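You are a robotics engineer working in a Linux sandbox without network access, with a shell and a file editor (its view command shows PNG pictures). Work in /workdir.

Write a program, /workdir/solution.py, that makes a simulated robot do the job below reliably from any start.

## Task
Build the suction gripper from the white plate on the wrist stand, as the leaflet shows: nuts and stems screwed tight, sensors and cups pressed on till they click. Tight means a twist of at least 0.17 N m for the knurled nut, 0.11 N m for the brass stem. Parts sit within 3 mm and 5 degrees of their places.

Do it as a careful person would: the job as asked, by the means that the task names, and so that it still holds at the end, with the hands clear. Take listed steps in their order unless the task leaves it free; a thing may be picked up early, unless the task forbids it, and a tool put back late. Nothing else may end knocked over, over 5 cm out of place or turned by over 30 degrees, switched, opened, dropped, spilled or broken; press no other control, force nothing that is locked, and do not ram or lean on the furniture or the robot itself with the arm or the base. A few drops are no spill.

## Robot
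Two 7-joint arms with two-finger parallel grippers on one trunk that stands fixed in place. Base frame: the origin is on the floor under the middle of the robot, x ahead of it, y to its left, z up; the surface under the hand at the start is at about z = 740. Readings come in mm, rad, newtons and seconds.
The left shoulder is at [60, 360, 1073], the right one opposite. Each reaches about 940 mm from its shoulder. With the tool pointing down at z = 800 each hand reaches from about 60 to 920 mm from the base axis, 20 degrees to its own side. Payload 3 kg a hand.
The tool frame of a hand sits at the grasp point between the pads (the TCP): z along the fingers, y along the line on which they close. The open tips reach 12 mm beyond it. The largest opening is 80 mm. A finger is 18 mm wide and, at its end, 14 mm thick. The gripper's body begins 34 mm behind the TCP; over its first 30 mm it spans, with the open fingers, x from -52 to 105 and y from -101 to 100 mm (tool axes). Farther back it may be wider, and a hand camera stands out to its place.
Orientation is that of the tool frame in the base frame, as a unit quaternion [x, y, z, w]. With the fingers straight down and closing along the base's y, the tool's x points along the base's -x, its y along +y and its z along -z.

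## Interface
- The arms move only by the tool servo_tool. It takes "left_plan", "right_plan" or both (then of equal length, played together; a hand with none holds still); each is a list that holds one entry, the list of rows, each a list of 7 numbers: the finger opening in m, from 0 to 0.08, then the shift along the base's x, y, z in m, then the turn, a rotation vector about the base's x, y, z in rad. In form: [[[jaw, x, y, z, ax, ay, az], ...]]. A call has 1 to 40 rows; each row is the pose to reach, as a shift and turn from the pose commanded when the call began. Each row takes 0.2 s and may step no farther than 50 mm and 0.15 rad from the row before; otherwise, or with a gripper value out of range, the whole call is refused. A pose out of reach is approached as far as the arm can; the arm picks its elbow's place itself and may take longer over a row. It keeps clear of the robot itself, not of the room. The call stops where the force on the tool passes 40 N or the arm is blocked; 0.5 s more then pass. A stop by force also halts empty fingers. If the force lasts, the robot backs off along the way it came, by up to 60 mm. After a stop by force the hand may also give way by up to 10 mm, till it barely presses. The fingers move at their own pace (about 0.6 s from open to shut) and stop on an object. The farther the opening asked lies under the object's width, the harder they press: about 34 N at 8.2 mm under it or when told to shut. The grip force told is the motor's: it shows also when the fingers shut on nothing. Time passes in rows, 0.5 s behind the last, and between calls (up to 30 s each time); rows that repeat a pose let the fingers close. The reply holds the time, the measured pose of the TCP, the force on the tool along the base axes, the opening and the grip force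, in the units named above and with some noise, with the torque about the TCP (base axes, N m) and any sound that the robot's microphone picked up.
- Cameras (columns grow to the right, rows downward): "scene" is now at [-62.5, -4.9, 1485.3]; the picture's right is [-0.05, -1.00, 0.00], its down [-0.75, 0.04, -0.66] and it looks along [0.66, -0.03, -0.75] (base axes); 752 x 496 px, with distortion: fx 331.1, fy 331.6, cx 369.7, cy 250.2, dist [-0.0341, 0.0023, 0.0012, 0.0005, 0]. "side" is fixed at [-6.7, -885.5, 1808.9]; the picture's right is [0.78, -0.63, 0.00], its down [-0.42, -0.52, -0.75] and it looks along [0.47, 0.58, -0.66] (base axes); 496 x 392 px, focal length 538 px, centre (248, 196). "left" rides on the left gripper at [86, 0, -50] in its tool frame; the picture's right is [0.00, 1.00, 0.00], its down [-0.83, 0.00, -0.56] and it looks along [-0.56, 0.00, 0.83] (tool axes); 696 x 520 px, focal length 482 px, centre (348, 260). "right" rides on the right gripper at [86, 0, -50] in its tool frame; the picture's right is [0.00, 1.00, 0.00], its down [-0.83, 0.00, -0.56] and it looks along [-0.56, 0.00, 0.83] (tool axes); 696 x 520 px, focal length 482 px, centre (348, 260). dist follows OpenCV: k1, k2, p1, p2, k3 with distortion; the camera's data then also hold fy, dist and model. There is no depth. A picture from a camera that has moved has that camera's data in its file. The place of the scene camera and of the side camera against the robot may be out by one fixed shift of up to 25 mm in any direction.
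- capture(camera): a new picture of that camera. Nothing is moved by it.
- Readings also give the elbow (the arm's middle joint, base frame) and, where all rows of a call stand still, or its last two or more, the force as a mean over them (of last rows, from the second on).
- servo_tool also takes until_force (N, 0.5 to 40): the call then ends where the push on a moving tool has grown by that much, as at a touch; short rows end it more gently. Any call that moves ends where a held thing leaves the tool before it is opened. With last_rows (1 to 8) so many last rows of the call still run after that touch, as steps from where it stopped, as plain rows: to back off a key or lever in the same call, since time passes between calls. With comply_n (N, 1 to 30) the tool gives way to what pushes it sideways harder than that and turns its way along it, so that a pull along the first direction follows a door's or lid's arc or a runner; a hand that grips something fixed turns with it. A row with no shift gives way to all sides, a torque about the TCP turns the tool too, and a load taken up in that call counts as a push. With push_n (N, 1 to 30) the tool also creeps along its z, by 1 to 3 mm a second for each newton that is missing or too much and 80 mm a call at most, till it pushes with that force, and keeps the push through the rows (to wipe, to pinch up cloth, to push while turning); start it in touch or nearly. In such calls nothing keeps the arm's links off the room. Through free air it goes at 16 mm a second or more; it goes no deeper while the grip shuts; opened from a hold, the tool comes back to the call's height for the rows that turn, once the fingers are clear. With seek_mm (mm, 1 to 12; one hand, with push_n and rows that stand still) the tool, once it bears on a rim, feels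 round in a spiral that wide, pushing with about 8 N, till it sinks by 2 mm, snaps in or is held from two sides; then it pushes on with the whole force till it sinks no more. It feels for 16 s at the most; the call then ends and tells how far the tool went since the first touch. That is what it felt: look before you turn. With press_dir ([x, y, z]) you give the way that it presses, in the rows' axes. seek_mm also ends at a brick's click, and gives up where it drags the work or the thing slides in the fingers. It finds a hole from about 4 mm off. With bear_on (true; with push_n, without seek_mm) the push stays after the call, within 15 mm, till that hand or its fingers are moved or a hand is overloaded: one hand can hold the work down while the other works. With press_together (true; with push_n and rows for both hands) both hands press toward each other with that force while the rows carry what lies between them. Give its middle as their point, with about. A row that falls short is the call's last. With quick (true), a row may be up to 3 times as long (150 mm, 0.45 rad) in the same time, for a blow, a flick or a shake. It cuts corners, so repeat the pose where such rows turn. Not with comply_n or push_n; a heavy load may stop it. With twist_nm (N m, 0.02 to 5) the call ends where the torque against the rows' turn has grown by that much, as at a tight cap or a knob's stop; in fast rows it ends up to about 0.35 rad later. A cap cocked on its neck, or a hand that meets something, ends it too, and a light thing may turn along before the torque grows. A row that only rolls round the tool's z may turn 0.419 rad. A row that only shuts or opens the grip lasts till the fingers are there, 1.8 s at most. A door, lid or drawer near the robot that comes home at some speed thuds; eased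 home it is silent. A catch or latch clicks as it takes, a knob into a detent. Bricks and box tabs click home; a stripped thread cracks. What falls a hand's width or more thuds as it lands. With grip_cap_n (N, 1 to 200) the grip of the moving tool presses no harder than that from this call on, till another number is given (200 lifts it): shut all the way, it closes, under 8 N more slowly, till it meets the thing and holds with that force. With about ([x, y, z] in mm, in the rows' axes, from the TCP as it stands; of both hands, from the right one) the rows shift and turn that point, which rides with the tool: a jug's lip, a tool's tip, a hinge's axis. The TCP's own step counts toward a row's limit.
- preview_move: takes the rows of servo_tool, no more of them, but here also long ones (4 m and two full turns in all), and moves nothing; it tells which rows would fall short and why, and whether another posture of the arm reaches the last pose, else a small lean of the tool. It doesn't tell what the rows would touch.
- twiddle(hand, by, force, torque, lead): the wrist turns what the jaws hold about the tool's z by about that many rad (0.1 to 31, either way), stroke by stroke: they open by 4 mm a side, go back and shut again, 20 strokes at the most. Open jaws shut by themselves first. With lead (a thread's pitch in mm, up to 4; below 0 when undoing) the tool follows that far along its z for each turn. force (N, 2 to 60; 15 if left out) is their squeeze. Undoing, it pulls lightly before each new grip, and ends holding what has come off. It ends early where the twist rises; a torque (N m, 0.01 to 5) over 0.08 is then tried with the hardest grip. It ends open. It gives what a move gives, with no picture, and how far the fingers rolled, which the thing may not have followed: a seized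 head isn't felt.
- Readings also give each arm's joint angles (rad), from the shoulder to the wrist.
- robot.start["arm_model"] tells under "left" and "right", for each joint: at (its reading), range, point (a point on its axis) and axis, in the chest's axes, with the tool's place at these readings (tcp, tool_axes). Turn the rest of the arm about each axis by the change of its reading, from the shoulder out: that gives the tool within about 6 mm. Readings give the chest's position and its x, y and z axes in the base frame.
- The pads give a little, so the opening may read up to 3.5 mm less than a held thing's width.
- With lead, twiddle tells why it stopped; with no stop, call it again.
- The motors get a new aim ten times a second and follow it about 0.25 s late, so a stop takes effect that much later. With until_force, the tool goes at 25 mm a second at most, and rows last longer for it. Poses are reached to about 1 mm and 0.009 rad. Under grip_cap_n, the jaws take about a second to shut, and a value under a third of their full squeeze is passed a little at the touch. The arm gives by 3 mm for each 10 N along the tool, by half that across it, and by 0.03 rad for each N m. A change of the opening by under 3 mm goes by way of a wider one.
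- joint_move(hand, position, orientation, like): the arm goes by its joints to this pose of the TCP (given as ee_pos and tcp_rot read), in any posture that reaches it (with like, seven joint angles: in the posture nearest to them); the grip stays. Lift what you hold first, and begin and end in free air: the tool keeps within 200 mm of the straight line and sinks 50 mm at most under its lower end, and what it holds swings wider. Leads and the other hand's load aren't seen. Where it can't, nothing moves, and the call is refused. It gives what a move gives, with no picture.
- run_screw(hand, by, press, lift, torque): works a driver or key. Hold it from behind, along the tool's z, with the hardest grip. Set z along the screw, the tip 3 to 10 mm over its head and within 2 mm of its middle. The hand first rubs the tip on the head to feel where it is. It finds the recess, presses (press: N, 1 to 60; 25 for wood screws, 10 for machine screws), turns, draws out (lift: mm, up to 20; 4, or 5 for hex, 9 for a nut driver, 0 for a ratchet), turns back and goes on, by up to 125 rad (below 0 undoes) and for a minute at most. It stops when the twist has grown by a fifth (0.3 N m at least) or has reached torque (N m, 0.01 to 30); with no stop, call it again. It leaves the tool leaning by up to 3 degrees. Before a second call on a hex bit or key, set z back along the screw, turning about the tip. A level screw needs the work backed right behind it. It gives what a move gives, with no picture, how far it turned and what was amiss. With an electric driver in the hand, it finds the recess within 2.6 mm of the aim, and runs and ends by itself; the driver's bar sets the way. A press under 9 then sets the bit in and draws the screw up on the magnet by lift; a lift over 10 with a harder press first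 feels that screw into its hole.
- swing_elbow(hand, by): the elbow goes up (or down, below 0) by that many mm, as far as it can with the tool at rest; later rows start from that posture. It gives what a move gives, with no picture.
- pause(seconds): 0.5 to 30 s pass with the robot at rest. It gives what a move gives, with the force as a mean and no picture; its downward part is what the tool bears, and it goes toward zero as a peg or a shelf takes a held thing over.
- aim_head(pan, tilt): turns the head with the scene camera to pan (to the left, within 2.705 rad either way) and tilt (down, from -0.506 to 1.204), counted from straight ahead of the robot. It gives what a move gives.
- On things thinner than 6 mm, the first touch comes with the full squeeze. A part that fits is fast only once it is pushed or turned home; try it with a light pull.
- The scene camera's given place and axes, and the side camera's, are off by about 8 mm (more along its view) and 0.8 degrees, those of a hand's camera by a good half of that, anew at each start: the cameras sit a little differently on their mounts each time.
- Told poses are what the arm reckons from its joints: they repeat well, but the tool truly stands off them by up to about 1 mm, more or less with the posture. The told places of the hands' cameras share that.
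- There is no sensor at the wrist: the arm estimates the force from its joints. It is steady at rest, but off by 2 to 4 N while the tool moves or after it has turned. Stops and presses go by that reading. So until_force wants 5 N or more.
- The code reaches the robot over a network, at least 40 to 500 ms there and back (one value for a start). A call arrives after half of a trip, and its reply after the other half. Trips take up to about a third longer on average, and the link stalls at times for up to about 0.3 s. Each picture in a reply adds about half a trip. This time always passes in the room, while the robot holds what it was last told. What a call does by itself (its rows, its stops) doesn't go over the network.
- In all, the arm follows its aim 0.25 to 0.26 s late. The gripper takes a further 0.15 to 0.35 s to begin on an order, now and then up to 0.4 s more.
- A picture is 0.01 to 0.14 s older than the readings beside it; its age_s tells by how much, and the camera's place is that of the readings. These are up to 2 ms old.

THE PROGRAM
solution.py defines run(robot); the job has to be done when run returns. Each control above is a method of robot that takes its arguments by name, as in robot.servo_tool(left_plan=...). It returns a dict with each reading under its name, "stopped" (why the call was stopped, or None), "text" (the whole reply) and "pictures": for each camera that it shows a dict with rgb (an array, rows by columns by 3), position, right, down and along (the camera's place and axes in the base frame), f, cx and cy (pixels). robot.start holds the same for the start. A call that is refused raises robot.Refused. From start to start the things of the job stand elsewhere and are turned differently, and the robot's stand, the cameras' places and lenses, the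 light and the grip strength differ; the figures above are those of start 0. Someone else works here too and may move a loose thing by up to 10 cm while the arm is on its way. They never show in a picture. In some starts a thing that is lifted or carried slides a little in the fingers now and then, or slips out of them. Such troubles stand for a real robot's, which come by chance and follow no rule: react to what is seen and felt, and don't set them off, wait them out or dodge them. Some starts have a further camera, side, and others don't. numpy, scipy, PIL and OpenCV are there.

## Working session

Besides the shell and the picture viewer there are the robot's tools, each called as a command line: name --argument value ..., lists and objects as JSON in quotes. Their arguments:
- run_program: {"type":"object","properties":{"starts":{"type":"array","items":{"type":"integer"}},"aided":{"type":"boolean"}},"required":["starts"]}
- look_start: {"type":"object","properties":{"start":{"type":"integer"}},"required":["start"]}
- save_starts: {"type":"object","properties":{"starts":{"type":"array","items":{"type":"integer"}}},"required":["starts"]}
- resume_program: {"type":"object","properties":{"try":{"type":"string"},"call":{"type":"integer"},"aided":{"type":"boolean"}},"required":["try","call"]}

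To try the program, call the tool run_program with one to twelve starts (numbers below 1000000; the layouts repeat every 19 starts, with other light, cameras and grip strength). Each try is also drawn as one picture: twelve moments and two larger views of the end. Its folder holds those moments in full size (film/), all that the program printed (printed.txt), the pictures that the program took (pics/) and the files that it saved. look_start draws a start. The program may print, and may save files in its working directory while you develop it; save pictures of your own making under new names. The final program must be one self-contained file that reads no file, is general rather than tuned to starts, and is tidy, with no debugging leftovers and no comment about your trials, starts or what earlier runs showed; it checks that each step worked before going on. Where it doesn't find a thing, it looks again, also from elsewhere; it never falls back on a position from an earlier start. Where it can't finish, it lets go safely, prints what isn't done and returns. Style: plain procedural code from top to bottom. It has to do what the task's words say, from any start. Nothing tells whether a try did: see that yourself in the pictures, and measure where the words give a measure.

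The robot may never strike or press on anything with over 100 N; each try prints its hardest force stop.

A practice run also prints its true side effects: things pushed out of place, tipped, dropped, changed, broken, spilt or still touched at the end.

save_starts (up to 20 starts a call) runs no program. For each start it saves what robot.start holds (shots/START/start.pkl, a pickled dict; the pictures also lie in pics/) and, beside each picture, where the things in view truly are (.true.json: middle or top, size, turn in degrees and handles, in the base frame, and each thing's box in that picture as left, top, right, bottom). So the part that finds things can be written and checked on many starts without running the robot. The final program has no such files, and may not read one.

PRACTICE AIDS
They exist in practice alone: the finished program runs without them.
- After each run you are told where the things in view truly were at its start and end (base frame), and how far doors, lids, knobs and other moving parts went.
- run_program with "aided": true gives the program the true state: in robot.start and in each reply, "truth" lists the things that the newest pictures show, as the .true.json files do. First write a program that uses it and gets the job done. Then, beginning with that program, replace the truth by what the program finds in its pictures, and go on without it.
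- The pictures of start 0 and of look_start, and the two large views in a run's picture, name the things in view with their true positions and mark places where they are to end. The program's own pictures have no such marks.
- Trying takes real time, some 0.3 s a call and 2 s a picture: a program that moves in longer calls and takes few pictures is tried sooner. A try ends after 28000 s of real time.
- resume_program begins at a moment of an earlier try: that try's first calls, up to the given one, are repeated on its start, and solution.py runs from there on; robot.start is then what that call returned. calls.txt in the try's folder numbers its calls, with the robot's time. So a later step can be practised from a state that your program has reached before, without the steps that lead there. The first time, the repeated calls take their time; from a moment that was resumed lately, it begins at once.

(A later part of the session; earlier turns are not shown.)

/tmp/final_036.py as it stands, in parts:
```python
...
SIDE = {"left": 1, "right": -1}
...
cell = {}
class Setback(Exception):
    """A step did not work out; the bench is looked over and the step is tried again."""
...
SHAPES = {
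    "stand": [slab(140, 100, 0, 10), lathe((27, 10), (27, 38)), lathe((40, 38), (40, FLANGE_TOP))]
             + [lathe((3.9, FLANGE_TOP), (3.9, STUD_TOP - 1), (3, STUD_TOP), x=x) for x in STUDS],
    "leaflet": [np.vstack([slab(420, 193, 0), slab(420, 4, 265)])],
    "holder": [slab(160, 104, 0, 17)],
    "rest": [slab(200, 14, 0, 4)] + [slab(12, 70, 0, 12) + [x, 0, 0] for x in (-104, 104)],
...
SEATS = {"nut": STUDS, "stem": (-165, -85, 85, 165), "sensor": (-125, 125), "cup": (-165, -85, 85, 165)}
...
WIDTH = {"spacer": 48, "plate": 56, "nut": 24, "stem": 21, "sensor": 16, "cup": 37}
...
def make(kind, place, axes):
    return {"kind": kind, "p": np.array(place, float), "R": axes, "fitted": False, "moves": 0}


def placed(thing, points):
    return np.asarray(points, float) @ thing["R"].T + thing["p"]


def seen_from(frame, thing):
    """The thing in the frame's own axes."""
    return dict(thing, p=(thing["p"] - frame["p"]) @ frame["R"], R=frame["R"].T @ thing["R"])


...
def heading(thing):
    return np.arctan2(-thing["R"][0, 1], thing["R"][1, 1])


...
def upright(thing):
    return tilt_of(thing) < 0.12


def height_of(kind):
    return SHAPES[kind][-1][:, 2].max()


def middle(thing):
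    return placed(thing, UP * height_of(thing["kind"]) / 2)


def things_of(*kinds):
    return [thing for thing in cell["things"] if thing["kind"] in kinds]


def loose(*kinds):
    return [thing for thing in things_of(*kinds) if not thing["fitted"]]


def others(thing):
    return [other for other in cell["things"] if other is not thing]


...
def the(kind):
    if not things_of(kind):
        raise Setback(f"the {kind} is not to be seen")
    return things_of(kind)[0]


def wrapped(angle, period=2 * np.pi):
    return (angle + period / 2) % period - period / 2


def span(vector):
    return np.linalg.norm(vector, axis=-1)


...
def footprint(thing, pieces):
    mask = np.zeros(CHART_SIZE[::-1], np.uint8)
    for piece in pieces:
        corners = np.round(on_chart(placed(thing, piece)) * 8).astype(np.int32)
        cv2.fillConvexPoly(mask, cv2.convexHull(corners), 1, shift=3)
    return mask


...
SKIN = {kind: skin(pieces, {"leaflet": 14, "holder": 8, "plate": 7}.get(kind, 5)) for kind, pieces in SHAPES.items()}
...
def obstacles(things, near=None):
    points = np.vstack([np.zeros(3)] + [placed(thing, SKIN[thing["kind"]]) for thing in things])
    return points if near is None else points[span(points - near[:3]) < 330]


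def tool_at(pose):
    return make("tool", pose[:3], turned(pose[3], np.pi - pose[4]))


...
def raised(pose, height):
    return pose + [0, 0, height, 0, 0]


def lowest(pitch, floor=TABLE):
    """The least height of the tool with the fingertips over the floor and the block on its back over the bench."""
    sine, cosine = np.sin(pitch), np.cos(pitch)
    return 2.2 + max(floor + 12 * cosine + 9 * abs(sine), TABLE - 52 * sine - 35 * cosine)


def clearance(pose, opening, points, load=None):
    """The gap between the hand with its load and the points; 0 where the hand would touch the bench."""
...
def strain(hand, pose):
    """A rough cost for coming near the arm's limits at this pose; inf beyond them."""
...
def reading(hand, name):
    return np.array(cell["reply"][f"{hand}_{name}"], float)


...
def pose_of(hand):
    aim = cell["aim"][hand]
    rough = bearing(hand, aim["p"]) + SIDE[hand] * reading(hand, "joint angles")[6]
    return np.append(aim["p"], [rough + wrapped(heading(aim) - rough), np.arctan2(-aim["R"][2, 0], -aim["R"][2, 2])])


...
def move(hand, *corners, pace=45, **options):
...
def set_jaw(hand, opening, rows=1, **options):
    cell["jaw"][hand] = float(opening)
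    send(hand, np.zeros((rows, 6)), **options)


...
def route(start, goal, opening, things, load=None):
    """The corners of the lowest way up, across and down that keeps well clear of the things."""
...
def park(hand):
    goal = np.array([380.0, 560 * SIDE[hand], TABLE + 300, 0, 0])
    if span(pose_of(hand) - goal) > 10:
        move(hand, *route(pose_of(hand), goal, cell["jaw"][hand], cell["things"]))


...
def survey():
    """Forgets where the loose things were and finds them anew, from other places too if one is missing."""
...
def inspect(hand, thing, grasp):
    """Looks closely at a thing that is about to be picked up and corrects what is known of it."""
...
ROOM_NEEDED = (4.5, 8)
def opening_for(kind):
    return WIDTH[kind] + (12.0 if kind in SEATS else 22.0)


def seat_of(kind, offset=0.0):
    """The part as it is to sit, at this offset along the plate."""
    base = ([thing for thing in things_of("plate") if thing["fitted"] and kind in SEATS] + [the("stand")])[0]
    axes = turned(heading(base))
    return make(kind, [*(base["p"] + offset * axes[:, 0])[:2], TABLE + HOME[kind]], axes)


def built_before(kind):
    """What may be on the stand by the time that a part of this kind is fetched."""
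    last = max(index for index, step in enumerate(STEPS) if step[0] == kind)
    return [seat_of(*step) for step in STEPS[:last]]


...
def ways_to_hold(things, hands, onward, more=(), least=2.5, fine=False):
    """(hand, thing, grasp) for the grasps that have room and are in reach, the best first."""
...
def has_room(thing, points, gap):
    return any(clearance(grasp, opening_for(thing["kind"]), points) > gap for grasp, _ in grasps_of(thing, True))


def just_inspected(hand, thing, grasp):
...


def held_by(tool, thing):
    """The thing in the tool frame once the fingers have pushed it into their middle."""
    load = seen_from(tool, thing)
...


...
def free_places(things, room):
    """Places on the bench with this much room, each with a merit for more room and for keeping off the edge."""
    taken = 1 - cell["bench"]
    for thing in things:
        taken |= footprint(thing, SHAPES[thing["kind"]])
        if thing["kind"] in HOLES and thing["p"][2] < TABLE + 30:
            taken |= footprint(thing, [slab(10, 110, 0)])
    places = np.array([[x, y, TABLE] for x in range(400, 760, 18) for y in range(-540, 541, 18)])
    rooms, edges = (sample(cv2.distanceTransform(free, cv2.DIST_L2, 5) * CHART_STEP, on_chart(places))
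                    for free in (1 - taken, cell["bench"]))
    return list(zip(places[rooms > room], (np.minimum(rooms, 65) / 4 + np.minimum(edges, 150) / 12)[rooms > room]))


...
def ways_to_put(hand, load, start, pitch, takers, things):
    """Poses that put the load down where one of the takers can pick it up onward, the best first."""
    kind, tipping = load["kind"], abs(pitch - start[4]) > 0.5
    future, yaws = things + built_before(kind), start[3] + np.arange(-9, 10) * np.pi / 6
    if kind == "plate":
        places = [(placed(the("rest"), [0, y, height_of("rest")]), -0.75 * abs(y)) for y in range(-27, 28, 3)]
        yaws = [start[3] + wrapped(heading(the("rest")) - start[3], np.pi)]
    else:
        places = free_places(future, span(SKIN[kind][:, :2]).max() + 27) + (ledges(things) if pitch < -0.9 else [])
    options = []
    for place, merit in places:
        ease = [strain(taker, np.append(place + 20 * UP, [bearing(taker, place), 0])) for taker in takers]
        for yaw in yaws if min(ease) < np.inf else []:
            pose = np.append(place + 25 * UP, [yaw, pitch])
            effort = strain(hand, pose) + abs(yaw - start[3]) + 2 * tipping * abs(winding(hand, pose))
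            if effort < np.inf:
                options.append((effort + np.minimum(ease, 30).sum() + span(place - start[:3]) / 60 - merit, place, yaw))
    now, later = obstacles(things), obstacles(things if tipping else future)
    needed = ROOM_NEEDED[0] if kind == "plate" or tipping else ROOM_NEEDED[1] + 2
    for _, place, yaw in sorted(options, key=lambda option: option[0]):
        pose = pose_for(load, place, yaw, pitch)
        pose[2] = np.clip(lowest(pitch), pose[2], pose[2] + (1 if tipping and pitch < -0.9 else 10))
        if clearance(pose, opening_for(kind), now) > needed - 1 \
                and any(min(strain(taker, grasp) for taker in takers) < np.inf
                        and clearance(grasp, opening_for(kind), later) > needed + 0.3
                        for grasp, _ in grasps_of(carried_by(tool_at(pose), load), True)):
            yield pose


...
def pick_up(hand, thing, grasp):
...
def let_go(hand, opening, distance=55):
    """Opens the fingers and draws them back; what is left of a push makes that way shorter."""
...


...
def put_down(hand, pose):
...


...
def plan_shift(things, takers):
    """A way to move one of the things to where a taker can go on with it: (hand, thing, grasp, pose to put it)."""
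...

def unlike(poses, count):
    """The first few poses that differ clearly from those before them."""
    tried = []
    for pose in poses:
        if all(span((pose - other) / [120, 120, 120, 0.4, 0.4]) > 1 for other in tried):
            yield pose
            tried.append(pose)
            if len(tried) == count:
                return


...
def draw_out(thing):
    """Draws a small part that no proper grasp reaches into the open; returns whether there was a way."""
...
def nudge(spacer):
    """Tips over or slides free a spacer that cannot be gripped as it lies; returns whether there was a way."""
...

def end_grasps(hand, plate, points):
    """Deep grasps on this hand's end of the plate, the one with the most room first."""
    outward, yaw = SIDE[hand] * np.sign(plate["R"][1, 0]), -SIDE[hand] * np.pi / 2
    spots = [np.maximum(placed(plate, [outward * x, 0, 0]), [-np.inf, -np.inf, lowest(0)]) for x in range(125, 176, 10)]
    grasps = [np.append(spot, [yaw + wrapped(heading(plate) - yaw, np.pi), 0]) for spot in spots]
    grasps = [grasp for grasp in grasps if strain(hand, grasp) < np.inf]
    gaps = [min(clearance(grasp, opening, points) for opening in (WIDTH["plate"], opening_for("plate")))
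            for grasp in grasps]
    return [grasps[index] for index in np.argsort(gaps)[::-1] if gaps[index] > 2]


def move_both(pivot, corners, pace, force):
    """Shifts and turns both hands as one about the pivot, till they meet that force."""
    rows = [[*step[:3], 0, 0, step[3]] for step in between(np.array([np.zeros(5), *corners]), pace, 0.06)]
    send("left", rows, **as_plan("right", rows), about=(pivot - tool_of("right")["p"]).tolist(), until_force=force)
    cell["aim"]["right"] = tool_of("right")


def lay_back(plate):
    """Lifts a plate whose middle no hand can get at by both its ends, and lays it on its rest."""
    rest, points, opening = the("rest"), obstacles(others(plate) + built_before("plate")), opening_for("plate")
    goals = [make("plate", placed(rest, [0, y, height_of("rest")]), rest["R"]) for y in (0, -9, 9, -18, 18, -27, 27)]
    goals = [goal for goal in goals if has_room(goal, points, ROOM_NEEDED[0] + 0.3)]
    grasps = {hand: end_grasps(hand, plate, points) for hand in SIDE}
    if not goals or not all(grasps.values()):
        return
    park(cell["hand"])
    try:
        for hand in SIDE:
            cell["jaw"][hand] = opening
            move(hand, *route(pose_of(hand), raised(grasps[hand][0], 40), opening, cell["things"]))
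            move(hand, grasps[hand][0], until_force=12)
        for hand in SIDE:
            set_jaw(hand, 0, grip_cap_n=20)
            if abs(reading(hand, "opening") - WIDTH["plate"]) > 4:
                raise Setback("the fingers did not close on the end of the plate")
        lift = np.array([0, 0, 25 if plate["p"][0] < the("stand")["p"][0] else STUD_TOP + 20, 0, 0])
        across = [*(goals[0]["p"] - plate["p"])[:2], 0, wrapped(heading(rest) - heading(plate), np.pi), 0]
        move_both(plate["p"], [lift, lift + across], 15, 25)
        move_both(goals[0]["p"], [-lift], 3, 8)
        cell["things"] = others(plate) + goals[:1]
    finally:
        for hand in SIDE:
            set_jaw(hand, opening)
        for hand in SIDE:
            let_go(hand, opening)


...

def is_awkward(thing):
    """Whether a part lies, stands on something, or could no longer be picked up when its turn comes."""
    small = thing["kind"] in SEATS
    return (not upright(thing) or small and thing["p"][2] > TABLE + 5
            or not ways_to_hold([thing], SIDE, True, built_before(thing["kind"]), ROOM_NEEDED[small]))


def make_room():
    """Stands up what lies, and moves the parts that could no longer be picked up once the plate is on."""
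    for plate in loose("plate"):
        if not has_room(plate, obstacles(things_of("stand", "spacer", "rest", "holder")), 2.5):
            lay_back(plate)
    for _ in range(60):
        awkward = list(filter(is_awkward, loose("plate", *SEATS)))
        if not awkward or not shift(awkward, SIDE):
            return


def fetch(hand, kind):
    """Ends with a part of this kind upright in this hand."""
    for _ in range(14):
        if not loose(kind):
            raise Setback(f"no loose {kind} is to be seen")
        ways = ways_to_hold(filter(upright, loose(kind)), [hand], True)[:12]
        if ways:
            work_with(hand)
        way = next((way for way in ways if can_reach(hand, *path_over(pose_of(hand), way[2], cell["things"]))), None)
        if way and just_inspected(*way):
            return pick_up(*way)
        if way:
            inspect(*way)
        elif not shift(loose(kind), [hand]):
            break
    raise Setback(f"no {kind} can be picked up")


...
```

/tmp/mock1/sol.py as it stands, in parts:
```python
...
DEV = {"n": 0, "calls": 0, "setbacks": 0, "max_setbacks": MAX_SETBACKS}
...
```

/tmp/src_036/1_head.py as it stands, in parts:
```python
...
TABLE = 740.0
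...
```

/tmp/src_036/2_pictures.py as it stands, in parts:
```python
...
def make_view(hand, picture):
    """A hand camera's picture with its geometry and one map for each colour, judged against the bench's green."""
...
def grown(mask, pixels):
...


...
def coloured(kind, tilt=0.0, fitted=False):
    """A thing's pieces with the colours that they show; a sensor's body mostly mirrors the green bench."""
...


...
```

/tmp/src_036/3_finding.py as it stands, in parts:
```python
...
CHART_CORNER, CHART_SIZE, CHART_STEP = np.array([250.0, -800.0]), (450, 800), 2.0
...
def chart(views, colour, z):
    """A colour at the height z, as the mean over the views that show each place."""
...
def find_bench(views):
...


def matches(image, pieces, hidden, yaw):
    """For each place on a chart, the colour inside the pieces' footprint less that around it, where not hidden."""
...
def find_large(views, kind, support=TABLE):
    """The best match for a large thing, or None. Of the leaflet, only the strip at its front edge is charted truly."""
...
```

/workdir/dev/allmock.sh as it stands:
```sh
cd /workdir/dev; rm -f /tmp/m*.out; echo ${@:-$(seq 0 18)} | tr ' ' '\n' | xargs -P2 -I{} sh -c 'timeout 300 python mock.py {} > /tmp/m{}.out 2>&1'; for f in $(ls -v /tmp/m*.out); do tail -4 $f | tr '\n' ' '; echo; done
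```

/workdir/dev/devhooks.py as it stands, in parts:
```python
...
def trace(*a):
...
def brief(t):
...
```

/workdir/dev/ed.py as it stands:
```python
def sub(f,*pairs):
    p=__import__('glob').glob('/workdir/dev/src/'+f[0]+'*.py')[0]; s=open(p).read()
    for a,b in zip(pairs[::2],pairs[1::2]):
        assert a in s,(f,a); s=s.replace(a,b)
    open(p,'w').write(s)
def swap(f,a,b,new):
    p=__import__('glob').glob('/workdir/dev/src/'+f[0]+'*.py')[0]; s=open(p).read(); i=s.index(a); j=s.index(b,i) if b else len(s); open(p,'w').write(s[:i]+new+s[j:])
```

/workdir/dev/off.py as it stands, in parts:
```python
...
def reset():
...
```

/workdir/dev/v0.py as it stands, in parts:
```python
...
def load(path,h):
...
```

```bash
cd /workdir/dev
python - <<'E'
from ed import *
sub('6','''def built_before(kind):''','''def on_rest(across=0.0):
    """The plate as it lies on its rest, this far off the middle."""
    return make("plate", placed(the("rest"), [0, across, height_of("rest")]), the("rest")["R"])


def parts_at(plate, margin):
    """The loose small parts that reach into the plate's footprint or into this margin round it."""
    reach = SHAPES["plate"][0].max(axis=0)[:2] + margin
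    return [part for part in loose(*SEATS)
            if (abs(placed(seen_from(plate, part), SKIN[part["kind"]])[:, :2]) < reach).all(axis=1).any()]


def built_before(kind):''',
'''    """Places on the bench with this much room, each with a merit for more room and for keeping off the edge."""
    taken = 1 - cell["bench"]
''','''    """Places with this much room, off the plate's way, each with a merit for more room and for keeping off the edge."""
    taken = 1 - cell["bench"]
    if loose("plate"):
        corners = SHAPES["plate"][0]
        taken |= footprint(on_rest(), [np.vstack([corners, placed(seen_from(on_rest(), seat_of("plate")), corners)])])
''',
'''        places = [(placed(the("rest"), [0, y, height_of("rest")]), -0.75 * abs(y)) for y in range(-27, 28, 3)]
''','''        places = [(on_rest(y)["p"], -0.75 * abs(y)) for y in range(-27, 28, 3) if not parts_at(on_rest(y), 3)]
''',
'''def unlike(poses, count):''','''def carry_out(plan):
    """Takes the next step of a planned shift, first a close look and then the move; returns whether there is a plan."""
    trace("PLAN", plan and (plan[0], brief(plan[1]), plan[2], plan[3]))  # DEV
    if plan and just_inspected(*plan[:3]):
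        pick_up(*plan[:3])
        put_down(plan[0], plan[3])
    elif plan:
        inspect(*plan[:3])
    return bool(plan)


def unlike(poses, count):''')
swap('6','def end_grasps(','def move_both(','''def end_grasps(hand, plate, goal, points):
    """Deep grasps on this hand's end of the plate, in pairs for where it lies and its goal, the roomiest first."""
    def grasp_on(thing, distance):
        spot, yaw = placed(thing, [SIDE[hand] * np.sign(thing["R"][1, 0]) * distance, 0, 0]), -SIDE[hand] * np.pi / 2
        return np.array([*spot[:2], max(spot[2], lowest(0)), yaw + wrapped(heading(thing) - yaw, np.pi), 0])

    pairs = [(grasp_on(plate, distance), grasp_on(goal, distance)) for distance in range(125, 176, 10)]
    pairs = [pair for pair in pairs if max(strain(hand, grasp) for grasp in pair) < np.inf]
    gaps = [min(clearance(*way, points) for way in product(pair, (WIDTH["plate"], opening_for("plate"))))
            for pair in pairs]
    return [pairs[index] for index in np.argsort(gaps)[::-1] if gaps[index] > 2]


''')
swap('6','def lay_back(','def is_awkward(','''def carry_by_ends(plate, goal, pairs):
    """Lifts the plate with both hands over all that is in its way and sets it down at the goal."""
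    opening = opening_for("plate")
    height = max(route(first, last, opening, others(plate), held_by(tool_at(first), plate))[0][2] - first[2]
                 for first, last in pairs.values())
    lift = raised(np.zeros(5), height)
    across = [*(goal["p"] - plate["p"])[:2], 0, wrapped(heading(goal) - heading(plate), np.pi), 0]
    trace("CARRY", brief(plate), brief(goal), height, pairs)  # DEV
    park(cell["hand"])
    try:
        for hand, (grasp, _) in pairs.items():
            cell["jaw"][hand] = opening
            move(hand, *route(pose_of(hand), raised(grasp, 40), opening, cell["things"]))
            move(hand, grasp, until_force=12)
        for hand in SIDE:
            set_jaw(hand, 0, grip_cap_n=20)
            if abs(reading(hand, "opening") - WIDTH["plate"]) > 4:
                raise Setback("the fingers did not close on the end of the plate")
        move_both(plate["p"], [lift, lift + across], 15, 25)
        stopped = cell["reply"]["stopped"]
        move_both(goal["p"], [-lift], max(height / 35, 3), 8)
        if stopped:
            raise Setback(f"the plate did not get to its rest: {stopped}")
    finally:
        for hand in SIDE:
            set_jaw(hand, opening)
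        for hand in SIDE:
            let_go(hand, opening)


def lay_back(plate):
    """One move toward getting a plate whose middle no hand can get at onto its rest; returns whether there was one."""
    points = obstacles(others(plate) + built_before("plate"))
    for goal in map(on_rest, (0, -9, 9, -18, 18, -27, 27)):
        pairs = {hand: end_grasps(hand, plate, goal, points) for hand in SIDE}
        trace("LAY BACK", brief(plate), brief(goal), [len(v) for v in pairs.values()], [brief(t) for t in parts_at(goal, 6)])  # DEV
        if all(pairs.values()) and not parts_at(goal, 6) and has_room(goal, points, ROOM_NEEDED[0] + 0.3):
            if not carry_out(plan_shift(parts_at(plate, 2), SIDE)):
                carry_by_ends(plate, goal, {hand: pairs[hand][0] for hand in SIDE})
                survey()
            return True
    return carry_out(plan_shift(parts_at(on_rest(), 24) + parts_at(plate, 24), SIDE))


def shift(things, takers):
    """One move toward getting one of the things free, upright and to a taker; returns whether there was one."""
    near = [other for other in loose(*SEATS) if other["moves"] < 2
            and 0 < min(span(other["p"] - thing["p"]) for thing in things) < 130]
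    things = [thing for thing in things if thing["moves"] < 6]
    return (carry_out(plan_shift(things, takers))
            or any(nudge(thing) for thing in things if thing["kind"] == "spacer")
            or carry_out(plan_shift(near, SIDE))
            or any(draw_out(thing) for thing in things
                   if thing["kind"] in SEATS and not (upright(thing) and ways_to_hold([thing], SIDE, True))))


''')
swap('6','def make_room(','def fetch(','''def make_room():
    """Stands up what lies, and moves the parts that could no longer be picked up once the plate is on."""
    for _ in range(60):
        large = obstacles(things_of("stand", "spacer", "rest", "holder"))
        if any(lay_back(plate) for plate in loose("plate") if not has_room(plate, large, 2.5)):
            continue
        awkward = list(filter(is_awkward, loose("plate", *SEATS)))
        trace("AWKWARD", *[brief(thing) for thing in awkward])  # DEV
        if not awkward or not shift(awkward, SIDE):
            return


''')
E
awk 'length>120 && !/# DEV$/' src/*.py; (bash allmock.sh > /tmp/allmock.out 2>&1 &) ; sleep 560; for f in $(ls -v /tmp/m*.out); do tail -3 $f | tr '\n' ' '; echo; done
```

```text
The suction gripper is built. time 1054.399999999998 calls 733 pictures 133 setbacks 0 0 worst gap 3.3 puts 5 cpu 78 
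The suction gripper is built. time 1118.999999999999 calls 751 pictures 142 setbacks 0 1 worst gap 3.2 puts 4 cpu 77 
The suction gripper is built. time 1050.1999999999985 calls 728 pictures 133 setbacks 0 2 worst gap 3.4 puts 5 cpu 68 
The suction gripper is built. time 1135.399999999999 calls 787 pictures 148 setbacks 0 3 worst gap 3.3 puts 6 cpu 90 
The suction gripper is built. time 1137.5999999999985 calls 794 pictures 142 setbacks 0 4 worst gap 3.3 puts 8 cpu 89 
The suction gripper is built. time 1137.7999999999984 calls 785 pictures 148 setbacks 0 5 worst gap 3.2 puts 6 cpu 88 
The suction gripper is built. time 1129.3999999999985 calls 782 pictures 151 setbacks 0 6 worst gap 3.3 puts 7 cpu 102 
The suction gripper is built. time 1123.799999999998 calls 814 pictures 145 setbacks 0 7 worst gap 3.3 puts 9 cpu 114 
The suction gripper is built. time 1046.1999999999985 calls 760 pictures 139 setbacks 0 8 worst gap 4.0 puts 7 cpu 63 
The suction gripper is built. time 1110.7999999999977 calls 765 pictures 139 setbacks 0 9 worst gap 3.3 puts 7 cpu 51 
The suction gripper is built. time 1130.5999999999979 calls 807 pictures 142 setbacks 0 10 worst gap 3.3 puts 8 cpu 50 
The suction gripper is built. time 1019.9999999999983 calls 722 pictures 130 setbacks 0 11 worst gap 0.0 puts 4 cpu 37 
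The suction gripper is built. time 1103.399999999998 calls 769 pictures 139 setbacks 0 12 worst gap 3.2 puts 7 cpu 74 
The suction gripper is built. time 1143.9999999999984 calls 800 pictures 148 setbacks 0 13 worst gap 3.3 puts 6 cpu 54 
```

```bash
sleep 120; cat /tmp/allmock.out | tail -6; grep -B6 -A3 COLLISION /tmp/mock11/trace.txt | cut -c1-220 | sed 's/  */ /g' | head -50; grep -c COLLISION /tmp/mock*/trace.txt | grep -v ':0'; grep SURVEY /tmp/mock11/trace.txt | cut -c1-900; grep " PUT " /tmp/mock11/trace.txt | cut -c1-200
```

```text
[438 633s p76] plate stem(710.0,-64.9,809.3 y90.0 t0 s0.00)
[438 633s p76] SEAT stem(710.0,-64.9,809.3 y90.0 t0 s0.00) 1.0
[439 633s p76] preview right [ 810.01 -201.92 762. 2.79 0. ] 7 every row is in reach
[440 633s p76] preview right [ 772.41 -188.26 872. 2.79 0. ] 5 every row is in reach
[441 637s p76] send right 13 {} [ 772.41 -188.26 872. ] off [0. 0. 0.] 0.0 F [0. 0. 0.] Tz 0.0 open 33.0 0.0 q [ 0. 0. 0. 0. -2.6] ['']
[443 637s p77] preview right [ 810.01 -201.92 812. 2.79 0. ] 4 every row is in reach
[444 637s p77] COLLISION 0.0 [ 810.01 -201.92 812. ]
[444 637s p77] COLLISION 0.0 [ 810.01 -201.92 812. ]
[444 638s p77] send right 5 {} [ 810.01 -201.92 812. ] off [0. 0. 0.] 0.0 F [0. 0. 0.] Tz 0.0 open 33.0 0.0 q [ 0. 0. 0. 0. -2.6] ['']
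[445 638s p78] INSPECT right stem(810.0,-201.9,740.0 y25.0 t0 s0.95) -> stem(810.1,-202.0,740.2 y25.3 t0 s0.99) last view 1.0 [ 0.06 -0.03 0. ]
[446 638s p78] preview right [ 810.12 -202.05 762.19 2.8 0. ] 4 every row is in reach
[447 638s p78] COLLISION 0.0 [ 810.12 -202.05 798.19]
[447 638s p78] COLLISION 0.0 [ 810.12 -202.05 798.19]
[447 640s p78] send right 2 {} [ 810.12 -202.05 798.19] off [0. 0. 0.] 0.0 F [0. 0. 0.] Tz 0.0 open 33.0 0.0 q [ 0. 0. 0. 0. -2.6] ['']
[448 641s p78] send right 2 {'until_force': 12} [ 810.12 -202.05 762.19] off [0. 0. 0.] 0.0 F [0. 0. 0.] Tz 0.0 open 33.0 0.0 q [ 0. 0. 0. 0. -2.6] ['']
[449 642s p78] send right 1 {'grip_cap_n': 200} [ 810.12 -202.05 762.19] off [0. 0. 0.] 0.0 F [0. 0. 0.] Tz 0.0 open 20.0 0.0 q [ 0. 0. 0. 0. -2.6] ['']
[449 642s p78] GRASP right stem(810.1,-202.0,740.2 y25.3 t0 s0.99) [ 810.12 -202.05 762.19 2.8 0. ] load [ 0. -0. 22.] opening 20.0
[450 642s p78] COLLISION 0.0 [ 810.12 -202.05 780.53]
[450 642s p78] COLLISION 0.0 [ 810.12 -202.05 798.86]
[450 642s p78] COLLISION 0.0 [ 810.12 -202.05 817.19]
[450 642s p78] COLLISION 0.0 [ 810.12 -202.05 817.19]
[450 643s p78] send right 4 {} [ 810.12 -202.05 817.19] off [0. 0. 0.] 0.0 F [0. 0. 0.] Tz 0.0 open 20.0 0.0 q [ 0. 0. 0. 0. -2.6] ['']
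[451 647s p78] send right 14 {} [560.03 -65.62 877.19] off [0. 0. 0.] 0.0 F [0. 0. 0.] Tz 0.0 open 20.0 0.0 q [ 0. 0. 0. 0. -1.] ['']
[452 650s p78] send right 11 {} [710.03 -65.62 860. ] off [0. 0. 0.] 0.0 F [0. 0. 0.] Tz 0.0 open 20.0 0.0 q [ 0. 0. 0. 0. -1.1] ['']
/tmp/mock11/trace.txt:8
[43 66s p20] SURVEY plate(551.0,-79.0,752.0 y89.0 t0 s0.82) holder(915.5,-253.1,740.0 y84.0 t0 s0.70) stand(710.0,-150.0,740.0 y90.0 t0 s0.74) leaflet(989.4,24.5,740.0 y84.0 t0 s0.62) spacer(713.0,-557.0,740.0 y7.0 t0 s0.82) rest(551.0,-79.0,740.0 y89.0 t0 s0.00) cup(479.0,-416.0,740.0 y0.0 t0 s0.96) nut(797.0,134.0,740.0 y-0.0 t0 s0.95) stem(470.1,196.0,740.0 y-14.0 t0 s0.96) sensor(598.0,193.0,740.0 y-0.0 t0 s0.96) cup(772.0,-359.0,740.0 y0.0 t0 s0.96) stem(810.0,-201.9,740.0 y25.0 t0 s0.95) nut(543.0,167.0,740.0 y0.0 t0 s0.95) sensor(519.0,216.0,740.0 y0.0 t0 s0.95) cup(698.0,-475.0,740.0 y0.0 t0 s0.96) cup(651.0,-244.0,740.0 y-0.0 t0 s0.96) stem(716.0,-35.0,740.0 y26.0 t0 s0.96) stem(663.0,276.0,740.0 y-4.4 t0 s0.96)
[61 89s p23] PUT right cup(453.9,-234.0,740.0 y0.1 t0 s0.99) [ 454. -234.  764.   -0.    0.]
[79 106s p26] PUT right cup(453.9,-144.1,740.0 y-0.0 t0 s0.99) [ 454.   -144.    764.      0.79    0.  ]
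[97 126s p29] PUT right stem(453.9,-18.0,740.0 y56.0 t0 s0.98) [454.   -18.   761.    -0.07   0.22]
[254 344s p55] PUT left nut(579.9,107.9,740.0 y-0.0 t0 s0.98) [579.81 107.95 754.88   0.26   0.22]
```

```bash
cd /workdir/dev; cat /tmp/allmock.out | cut -c1-150 | tail -5; cat src/2_pictures.py; cat off.py; ls ../runs/024_start106 | head -5; ls ../runs/009_start11 | head -5; df -h /workdir | tail -1
```

```text
# ---------------------------------------------------------------------------------------------------------------------
# Pictures
# ---------------------------------------------------------------------------------------------------------------------

def ramp(values, none, full):
    return np.clip((values - none) / (full - none), 0, 1)


def make_view(hand, picture):
    """A hand camera's picture with its geometry and one map for each colour, judged against the bench's green."""
    rgb = picture["rgb"].astype(np.float32)
    if hand not in cell["tint"]:
        green = (rgb[..., 1] > 1.1 * rgb[..., 0]) & (rgb[..., 1] > rgb[..., 2])
        if green.mean() < 0.05:
            raise Setback("the bench is not to be seen")
        cell["tint"][hand] = np.median(rgb[green], axis=0)
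    rgb /= cell["tint"][hand]
    smooth = cv2.GaussianBlur(rgb, (0, 0), 0.9) + 0.02
    light = smooth[..., 1]
    red, blue = smooth[..., 0] / light, smooth[..., 2] / light
    warm = ramp(blue, 0.85, 0.6) * ramp(light, 0.1, 0.2)
    plain = ramp(red, 1.08, 1.22) * ramp(blue, 0.85, 1.0)
    green = ramp(red, 1.22, 1.08) * ramp(blue, 0.65, 0.85) * ramp(blue, 1.5, 1.25) * ramp(light, 0.15, 0.3)
    layers = {
        "rgb": cv2.GaussianBlur(rgb, (0, 0), 0.6), "light": light, "dark": light.max() - light,
        "green": green, "not green": 1 - green,
        "grey": plain * ramp(light, 0.4, 0.6),
        "black": np.maximum(plain * ramp(light, 0.85, 0.65), ramp(light, 0.48, 0.3) * (1 - warm)),
        "brass": warm * ramp(red, 2.15, 1.9),
        "orange": ramp(red, 1.6, 2.1) * ramp(blue, 1.0, 0.8),
        "blue": ramp(blue / red, 1.4, 2.0),
    }
    # Many views are kept at a time, so each layer is stored in bytes, with the worth of one unit.
    units = {name: max(image.max(), np.float32(1)) / 255 for name, image in layers.items()}
    view = {name: np.round(image / units[name]).astype(np.uint8) for name, image in layers.items()}
    left, _, right = np.linalg.svd(np.array([picture["right"], picture["down"], picture["along"]], float))
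    view.update(hand=hand, units=units, told_eye=np.array(picture["position"], float), told_axes=left @ right,
                f=picture["f"], centre=np.array([picture["cx"], picture["cy"]]) - 0.5)
    return mounted(view, cell["mount"][hand])


def layer(view, name):
    """One of a view's maps, down to the row where the fingers begin."""
    return view[name][:int(view["floor"])] * view["units"][name]


def mounted(view, mount):
    """The view with its camera shifted and turned on the mount; "floor" is the row where the fingers begin."""
    view = dict(view, eye=view["told_eye"] + mount[:3] @ view["told_axes"],
                axes=Rotation.from_rotvec(mount[3:]).as_matrix() @ view["told_axes"])
    tips = view["told_eye"] + ([9, 0, 12] - CAMERA_IN_TOOL) @ CAMERA_AXES_IN_TOOL.T @ view["told_axes"]
    view["floor"] = min(project(view, tips)[1] - (8 if mount.any() else 50), len(view["light"]) - 2)
    return view


def project(view, points):
    local = (points - view["eye"]) @ view["axes"].T
    return local[..., :2] / np.maximum(local[..., 2:], 5) * view["f"] + view["centre"]


def on_level(view, pixels, z):
    """Where the rays through the pixels meet the height z."""
    rays = (np.asarray(pixels) - view["centre"]) / view["f"] @ view["axes"][:2] + view["axes"][2]
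    return view["eye"] + rays * (z - view["eye"][2]) / np.minimum(rays[..., 2:], -0.01)


def pixels_per_mm(view, point):
    return view["f"] / max((point - view["eye"]) @ view["axes"][2], 5)


def in_sight(view, pixels):
    return ((pixels > 2) & (pixels < [view["light"].shape[1] - 3, view["floor"]])).all(axis=-1)


def sample(image, pixels):
    if image.ndim == 3:
        return np.stack([sample(image[..., i], pixels) for i in range(3)], axis=-1)
    return map_coordinates(image, [pixels[..., 1], pixels[..., 0]], output=float, order=1, mode="nearest")


def hull(view, corners):
    """The corners on a convex piece's outline, in order, and their pixels."""
    pixels = project(view, corners)
    order = cv2.convexHull(pixels.astype(np.float32), returnPoints=False).ravel()
    return corners[order], pixels[order]


def within(polygon, pixels):
    sides = np.roll(polygon, -1, axis=0) - polygon
    offsets = pixels[:, None] - polygon
    return (sides[:, 0] * offsets[..., 1] >= sides[:, 1] * offsets[..., 0]).all(axis=1)


def exposed(view, thing, pixels):
    """Which of a thing's pixels are in sight and not behind the plate or the stand's flange."""
    seen = in_sight(view, pixels)
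    for other in things_of("plate", "stand"):
        roof = placed(other, coloured(other["kind"])[0][0][0])
        if thing["kind"] in SEATS and middle(thing)[2] < roof[:, 2].min():
            seen &= ~within(hull(view, roof)[1], pixels)
    return seen


def outline(view, thing, pieces):
    """Points on the visible outline of the thing's pieces, in its own frame, with the picture's outward normals."""
    hulls = [hull(view, placed(thing, piece)) for piece in pieces]
    points, normals = [], []
    for corners, polygon in hulls:
        sides = np.roll(polygon, -1, axis=0) - polygon
        ends = np.cumsum(span(sides))
        count = int(np.clip(ends[-1] / 3, 16, 90))
        along = (np.arange(count) + 0.5) * ends[-1] / count
        side = np.searchsorted(ends, along)
        share = ((ends[side] - along) / span(sides[side]))[:, None]
        point = share * corners[side] + (1 - share) * np.roll(corners, -1, axis=0)[side]
        normal = sides[side, ::-1] * [1, -1] / span(sides[side])[:, None]
        outside = project(view, point) + normal
        seen = exposed(view, thing, outside)
        for cover in (other for _, other in hulls if other is not polygon):
            seen &= ~within(cover, outside)
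        points.append((point[seen] - thing["p"]) @ thing["R"])
        normals.append(normal[seen])
    return np.vstack(points), np.vstack(normals)


def edge_offsets(view, name, pixels, normals, reach):
    """How far along each normal the strongest edge lies, and its strength; a colour map has to fall outward."""
    steps = np.linspace(-reach, reach, 2 * int(reach * 2) + 3)
    line = pixels[:, None] + normals[:, None] * steps[:, None]
    inner, outer = (sample(view[name], line + side * normals[:, None]) * view["units"][name] for side in (-0.8, 0.8))
    fall = span(inner - outer) if name == "rgb" else inner - outer
    best = (fall * (1 - 0.4 * (steps / reach) ** 2)).argmax(axis=1)
    strength = fall[np.arange(len(best)), best]
    weights = np.maximum(fall - 0.6 * strength[:, None], 0) * (abs(steps - steps[best, None]) < 1.5) + 1e-9
    return weights @ steps / weights.sum(axis=1), strength


def fit(views, thing, features, slack, reaches, frame=np.eye(3)):
    """Shifts and turns a thing till its outlines lie on the pictures' edges.

    features: (pieces, name of the layer) pairs. slack: the likely shift along and turn about each axis of the frame.
    reaches: how far to search in each round. Returns the moved thing and the share of the outline that met an edge.
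    """
    thing, moved, share = dict(thing), np.zeros(6), 0.0
    prior = np.diag(1 / np.maximum(slack, 1e-6) ** 2)
    for reach in reaches:
        pivot, slopes, offsets, strengths, widths = middle(thing), [], [], [], []
        for view in views:
            for pieces, name in features:
                local, normals = outline(view, thing, pieces)
                if len(local) == 0:
                    continue
                points = placed(thing, local)
                pixels = project(view, points)
                width = max(reach * pixels_per_mm(view, points.mean(axis=0)), 1.5)
                offset, strength = edge_offsets(view, name, pixels, normals, width)
                slope = np.stack([((project(view, points + 0.1 * axis) - pixels) * normals).sum(axis=1) / 0.1
                                  for axis in np.eye(3)], axis=1)
                slopes.append(np.hstack([slope @ frame, np.cross(points - pivot, slope) @ frame]))
                offsets.append(offset)
                strengths.append(ramp(strength, 0.04, 0.15))
                widths.append(np.full(len(offset), width))
        if not slopes:
            return thing, 0.0
        slopes, offsets, strengths, widths = map(np.concatenate, (slopes, offsets, strengths, widths))
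        step = np.zeros(6)
        for scale in (1.0, 0.5, 0.3, 0.2, 0.2):
            weights = 0.3 * strengths / (1 + ((offsets - slopes @ step) / np.maximum(scale * widths, 0.6)) ** 2)
            step = np.linalg.solve(slopes.T * weights @ slopes + prior, slopes.T * weights @ offsets - prior @ moved)
        moved += step
        turn = Rotation.from_rotvec(frame @ step[3:]).as_matrix()
        thing.update(p=pivot + frame @ step[:3] + turn @ (thing["p"] - pivot), R=turn @ thing["R"])
        near = abs(offsets - slopes @ step) < np.maximum(1.2, 0.45 * widths / max(reach, 1))
        share = np.mean(near & (strengths > 0.3))
    return thing, share


def silhouette(view, thing, pieces, corner=(0, 0), size=None):
    mask = np.zeros(view["light"].shape if size is None else size[::-1], np.uint8)
    for piece in pieces:
        cv2.fillConvexPoly(mask, np.round((hull(view, placed(thing, piece))[1] - corner) * 8).astype(np.int32), 1,
                           shift=3)
    return mask


def grown(mask, pixels):
    return cv2.dilate(mask, cv2.getStructuringElement(cv2.MORPH_ELLIPSE, (2 * int(pixels) + 1,) * 2))


def shown(kind, fitted=False):
    """The pieces of a thing that show well. On the plate, a sensor's foot is sunk and a stem's flats mirror it."""
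    if fitted and kind == "stem":
        return [lathe((10.9, 23), (9.9, 24), sides=6), SHAPES[kind][2]]
    return SHAPES[kind][1:] if fitted and kind == "sensor" else SHAPES[kind]


def coloured(kind, tilt=0.0, fitted=False):
    """A thing's pieces with the colours that they show; a sensor's body mostly mirrors the green bench."""
    if kind == "sensor":
        body = [piece * [0.85, 0.85, 1] for piece in SHAPES[kind][:2]]
        return [(SHAPES[kind][2:], "orange")] + ([(body, "grey")] if tilt > 1 else [])
    return [(SHAPES[kind][2:3] if kind == "stand" else shown(kind, fitted), COLOUR.get(kind, "grey"))]


def contrast(view, thing, pieces, colour):
    """The share of a colour inside the pieces' silhouette less that just outside; None if they are out of sight."""
    pixels = project(view, placed(thing, np.vstack(pieces)))
    if not in_sight(view, pixels).all() or exposed(view, thing, pixels).mean() < 0.85:
        return None
    rim = max(2.5 * pixels_per_mm(view, thing["p"]), 2)
    low, high = np.maximum(pixels.min(axis=0) - rim - 1, 0).astype(int), (pixels.max(axis=0) + rim + 2).astype(int)
    patch = view[colour][low[1]:high[1], low[0]:high[0]] * view["units"][colour]
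    inside = silhouette(view, thing, pieces, low, patch.shape[::-1])
    around = grown(inside, rim) > inside
    if colour == "orange" and (view["eye"] - placed(thing, 34 * UP)) @ thing["R"][:, 2] < 0:
        inside &= 1 - silhouette(view, thing, SHAPES["sensor"][:2], low, patch.shape[::-1])
    return patch[inside > 0].mean() - patch[around].mean() if inside.any() else None


def likeness(views, thing):
    """How well a thing matches the better half of the views that show its place, from 0 to 1."""
    means = []
    for pieces, colour in coloured(thing["kind"], tilt_of(thing), thing["fitted"]):
        scores = [contrast(view, thing, pieces, colour) for view in views]
        scores = sorted((score for score in scores if score is not None), reverse=True)
        means.append(np.mean(scores[:len(scores) // 2 + 1]) if scores else 0.0)
    return np.average(means, weights=(2, 1)[:len(means)])


import glob,pickle,json,time,sys,os
src=''.join(open(f).read() for f in sorted(glob.glob('/workdir/dev/src/[0-9]*.py')))
open('/tmp/sol.py','w').write(src); exec(compile(src,'/tmp/sol.py','exec'))
np.set_printoptions(precision=2,suppress=True,linewidth=200)
NAMES={'spacer block':'spacer','white tool plate':'plate','knurled nut':'nut','brass stem':'stem','part sensor':'sensor','suction cup':'cup','stem holder':'holder','plate rest':'rest','leaflet':'leaflet'}
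def reset():
    cell.clear(); cell.update(tint={},mount={h:np.zeros(6) for h in SIDE},things=[])
def loadv(path,h):
    r=pickle.load(open(path,'rb')); v=make_view(h,r['pictures'][h]); v['raw']=r['pictures'][h]['rgb']; v['truth']=r.get('truth',[]); return v
def draw(v,items,c,rad,size=300):
    k=3; im=cv2.resize((255*(v['raw']/255.)**.7).astype(np.uint8),None,fx=k,fy=k,interpolation=cv2.INTER_CUBIC)
    r=int(rad*pixels_per_mm(v,c)*k); m=(project(v,c)+.5)*k-.5
    out=cv2.resize(cv2.getRectSubPix(im,(2*r,2*r),tuple(m)),(size,size),interpolation=cv2.INTER_AREA if 2*r>size else cv2.INTER_CUBIC)
    for t,pieces in items:
        loc,_=outline(v,t,pieces)
        for p in project(v,placed(t,loc)):
            q=((p+.5)*k-.5-m)*size/(2*r)+size/2-.5; cv2.circle(out,tuple(np.round(q).astype(int)),1,(255,0,255),-1)
    return out[...,::-1]
def sheet(ims,n,path='/tmp/a.png'):
    ims=list(ims)
    while len(ims)%n: ims.append(ims[0]*0)
    cv2.imwrite(path,np.vstack([np.hstack(ims[i:i+n]) for i in range(0,len(ims),n)]))
def lv(run,n):
    """load view n of a dev run; sets cell to the state at that picture"""
    r=pickle.load(open(f'/workdir/runs/{run}/v{n:03d}.pkl','rb')); p=dict(r['picture'],rgb=cv2.imdecode(r['png'],1)[...,::-1])
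    cell.update(r['cell']); v=make_view(r['hand'],p); v['raw']=p['rgb']; v['truth']=r['truth'] or []; v['tool']=r['tool']; return v
def brief(t):
    return f"{t['kind']}({t['p'][0]:.1f},{t['p'][1]:.1f},{t['p'][2]:.1f} y{np.degrees(heading(t)):.1f} t{np.degrees(tilt_of(t)):.0f} s{t.get('score', 0):.2f})" if t else None
def trace(*a): print(*a)
def fixup():
    for t in cell["things"]: t.setdefault("moves",0)
def lstate(path,start):
    cell.update(pickle.load(open(path,'rb')))
    fixup()
    class R: pass
    R.start=pickle.load(open(f'/workdir/shots/{start}/start.pkl','rb')); cell['robot']=R
def laststate(d): return max(glob.glob(d+'/state*.pkl'),key=lambda f:int(f.split('state')[1][:-4]))
calls.txt
film
film.png
pics
printed.txt
cal_left0.pkl
cal_left1.pkl
cal_left2.pkl
cal_left3.pkl
cal_right0.pkl
/dev/vda        252G   16G   66G  19% /
```

```bash
cd /workdir/dev; cat > t40.py <<'E'
from off import *
import off
def pv(f):
    j=json.load(open(f.replace('.png','.json'))); h='left' if 'left' in f else 'right'
    return make_view(h,dict(j,rgb=cv2.imread(f)[...,::-1]))
for d in sorted(glob.glob('/workdir/runs/024_*')+glob.glob('/workdir/runs/035_*')+glob.glob('/workdir/runs/036_*')):
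    fs=sorted([f for f in glob.glob(d+'/pics/*.png') if int(os.path.basename(f).split('_')[0])>0],key=lambda f:int(os.path.basename(f).split('_')[0]))[:12]
    if len(fs)<12: continue
    reset(); views=[pv(f) for f in fs]; cell['bench']=find_bench(views); out=[]
    for kind in ('plate','holder','stand'):
        pieces,colour=coloured(kind)[0]; sup=TABLE+12*(kind=='plate')
        image=chart(views,colour,sup+pieces[0][:,2].max())*cell['bench']
        for o in things_of('plate','holder','stand'): image*=1-footprint(o,SHAPES[o['kind']])
        M=np.max([matches(image,pieces,[],y) for y in np.radians(np.arange(0,180,3))[:1 if kind=='stand' else 99]],axis=0)
        _,s1,_,(c,r)=cv2.minMaxLoc(M); t=find_large(views,kind,sup); cell['things'].append(t)
        M[grown(footprint(t,SHAPES[kind]),12)>0]=0; _,s2,_,(c2,r2)=cv2.minMaxLoc(M)
        out.append(f"{kind} {s1:.2f} {CHART_CORNER+np.array([c,r])*2} / {s2:.2f} {CHART_CORNER+np.array([c2,r2])*2}")
    print(d[-12:],' | '.join(out),flush=True)
E
timeout 570 python t40.py; cat /tmp/allmock.out | cut -c1-150 | tail -5
```

```text
024_start100 plate 0.80 [542. -86.] / 0.42 [ 914. -114.] | holder 0.91 [642. 250.] / 0.46 [ 886. -244.] | stand 0.72 [664. -48.] / 0.43 [ 896. -258.]
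024_start101 plate 0.85 [540.  64.] / 0.45 [918. 160.] | holder 0.87 [630. 358.] / 0.63 [894. -44.] | stand 0.75 [654.  52.] / 0.39 [896. 298.]
024_start102 plate 0.82 [ 552. -164.] / 0.71 [ 914. -182.] | holder 0.84 [692. 206.] / 0.46 [912. -22.] | stand 0.84 [ 714. -102.] / 0.46 [888.  26.]
024_start103 plate 0.83 [ 492. -128.] / 0.48 [ 916. -192.] | holder 0.87 [736. 170.] / 0.55 [ 894. -268.] | stand 0.85 [ 658. -148.] / 0.53 [882.  44.]
024_start104 plate 0.92 [516.  56.] / 0.43 [914. 120.] | holder 0.89 [636. 352.] / 0.59 [888. -74.] | stand 0.88 [656.  50.] / 0.38 [892. 260.]
024_start105 plate 0.73 [ 598. -176.] / 0.57 [908. -82.] | holder 0.81 [692. 202.] / 0.50 [912.  84.] | stand 0.70 [ 702. -102.] / 0.49 [892. 118.]
024_start106 plate 0.72 [552. -84.] / 0.48 [912. -76.] | holder 0.75 [682. 168.] / 0.60 [ 908. -260.] | stand 0.81 [ 712. -154.] / 0.39 [886. -54.]
024_start107 plate 0.81 [516.  52.] / 0.43 [916. -70.] | holder 0.85 [632. 356.] / 0.60 [870. 146.] | stand 0.77 [656.  52.] / 0.40 [ 890. -224.]
024_start108 plate 0.85 [546. -92.] / 0.61 [906. -34.] | holder 0.90 [690. 254.] / 0.54 [ 910. -206.] | stand 0.86 [714. -54.] / 0.48 [ 890. -258.]
024_start109 plate 0.81 [480. -22.] / 0.41 [ 918. -142.] | holder 0.86 [640. 258.] / 0.49 [ 878. -260.] | stand 0.80 [664. -48.] / 0.43 [ 894. -280.]
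035_start110 plate 0.65 [608.  16.] / 0.46 [914. 158.] | holder 0.75 [686. 310.] / 0.74 [892. 256.] | stand 0.73 [716.   4.] / 0.43 [880. -64.]
035_start111 plate 0.87 [550.  46.] / 0.43 [918.  98.] | holder 0.90 [640. 356.] / 0.69 [900. 200.] | stand 0.86 [662.  50.] / 0.36 [ 892. -122.]
035_start112 plate 0.89 [ 566. -114.] / 0.60 [ 914. -122.] | holder 0.89 [690. 198.] / 0.48 [ 916. -224.] | stand 0.87 [ 710. -102.] / 0.47 [ 894. -276.]
035_start113 plate 0.90 [516. -48.] / 0.42 [916. -18.] | holder 0.91 [634. 258.] / 0.60 [896. 164.] | stand 0.88 [656. -50.] / 0.38 [882. 218.]
035_start114 plate 0.84 [520. -98.] / 0.44 [ 914. -186.] | holder 0.87 [642. 206.] / 0.59 [ 904. -278.] | stand 0.85 [660. -98.] / 0.46 [ 886. -328.]
035_start115 plate 0.80 [530. -14.] / 0.41 [916.   4.] | holder 0.82 [636. 250.] / 0.66 [ 894. -162.] | stand 0.71 [654. -50.] / 0.36 [ 886. -216.]
035_start116 plate 0.85 [ 538. -220.] / 0.46 [ 916. -270.] | holder 0.81 [634. 154.] / 0.65 [ 894. -102.] | stand 0.85 [ 658. -150.] / 0.44 [ 890. -426.]
035_start117 plate 0.78 [538.  36.] / 0.43 [916. -74.] | holder 0.81 [638. 352.] / 0.70 [892. 112.] | stand 0.80 [658.  50.] / 0.35 [ 894. -230.]
035_start118 plate 0.83 [516. -80.] / 0.43 [918. -64.] | holder 0.91 [644. 314.] / 0.54 [866. 140.] | stand 0.83 [662.  -2.] / 0.38 [ 896. -218.]
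035_start119 plate 0.81 [536. -92.] / 0.41 [ 916. -120.] | holder 0.82 [640. 254.] / 0.51 [ 876. -242.] | stand 0.80 [658. -52.] / 0.41 [ 890. -266.]
035_start120 plate 0.78 [546.  66.] / 0.44 [916. 160.] | holder 0.91 [638. 362.] / 0.56 [898. -34.] | stand 0.80 [660.  56.] / 0.43 [880. -72.]
035_start121 plate 0.81 [ 548. -160.] / 0.65 [ 912. -178.] | holder 0.85 [686. 204.] / 0.49 [908. -20.] | stand 0.85 [ 710. -100.] / 0.49 [888.  26.]
036_start122 plate 0.91 [ 494. -136.] / 0.50 [ 916. -192.] | holder 0.85 [738. 172.] / 0.60 [ 894. -274.] | stand 0.91 [ 658. -154.] / 0.50 [882.  46.]
036_start123 plate 0.86 [518.  60.] / 0.44 [914. 120.] | holder 0.91 [638. 356.] / 0.62 [888. -76.] | stand 0.81 [656.  50.] / 0.37 [892. 264.]
036_start124 plate 0.87 [ 608. -176.] / 0.72 [914. -80.] | holder 0.88 [690. 198.] / 0.48 [914.  82.] | stand 0.89 [ 710. -102.] / 0.51 [892. 116.]
036_start125 plate 0.88 [554. -74.] / 0.55 [902. -82.] | holder 0.87 [690. 156.] / 0.61 [ 908. -250.] | stand 0.92 [ 712. -144.] / 0.42 [890. -50.]
036_start126 plate 0.76 [518.  54.] / 0.41 [916. -64.] | holder 0.87 [638. 360.] / 0.59 [878. 142.] | stand 0.82 [660.  54.] / 0.40 [ 892. -216.]
036_start127 plate 0.83 [536. -86.] / 0.47 [898. -26.] | holder 0.83 [682. 256.] / 0.63 [ 906. -202.] | stand 0.87 [704. -48.] / 0.48 [892. 112.]
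036_start128 plate 0.80 [468. -26.] / 0.44 [ 914. -152.] | holder 0.91 [634. 254.] / 0.51 [870.  76.] | stand 0.87 [654. -50.] / 0.40 [ 886. -288.]
036_start129 plate 0.62 [610.  18.] / 0.45 [918. 154.] | holder 0.87 [702. 308.] / 0.65 [900. 248.] | stand 0.69 [718.   4.] / 0.42 [880. -64.]
036_start130 plate 0.70 [552.  40.] / 0.44 [914.  88.] | holder 0.90 [646. 348.] / 0.65 [896. 190.] | stand 0.72 [664.  46.] / 0.43 [882. 242.]
036_start131 plate 0.86 [ 562. -108.] / 0.55 [ 916. -118.] | holder 0.85 [682. 206.] / 0.50 [ 914. -222.] | stand 0.87 [704. -96.] / 0.47 [ 892. -272.]
036_start133 plate 0.89 [ 514. -104.] / 0.47 [ 916. -198.] | holder 0.86 [634. 202.] / 0.58 [ 902. -286.] | stand 0.88 [ 654. -104.] / 0.43 [ 886. -338.]
036_start137 plate 0.71 [504. -76.] / 0.40 [918. -58.] | holder 0.89 [646. 312.] / 0.53 [872. 136.] | stand 0.69 [658.   0.] / 0.37 [ 892. -216.]
The suction gripper is built. time 1161.9999999999984 calls 809 pictures 154 setbacks 0 14 worst gap 3.3 puts 8 cpu 58 
The suction gripper is built. time 1151.7999999999986 calls 829 pictures 145 setbacks 0 15 worst gap 3.3 puts 9 cpu 62 
The suction gripper is built. time 1117.3999999999987 calls 768 pictures 139 setbacks 0 16 worst gap 3.3 puts 7 cpu 49 
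The suction gripper is built. time 1227.3999999999985 calls 879 pictures 154 setbacks 0 17 worst gap 3.1 puts 12 cpu 69 
The suction gripper is built. time 1157.399999999998 calls 826 pictures 156 setbacks 0 18 worst gap 3.2 puts 8 cpu 82 
```

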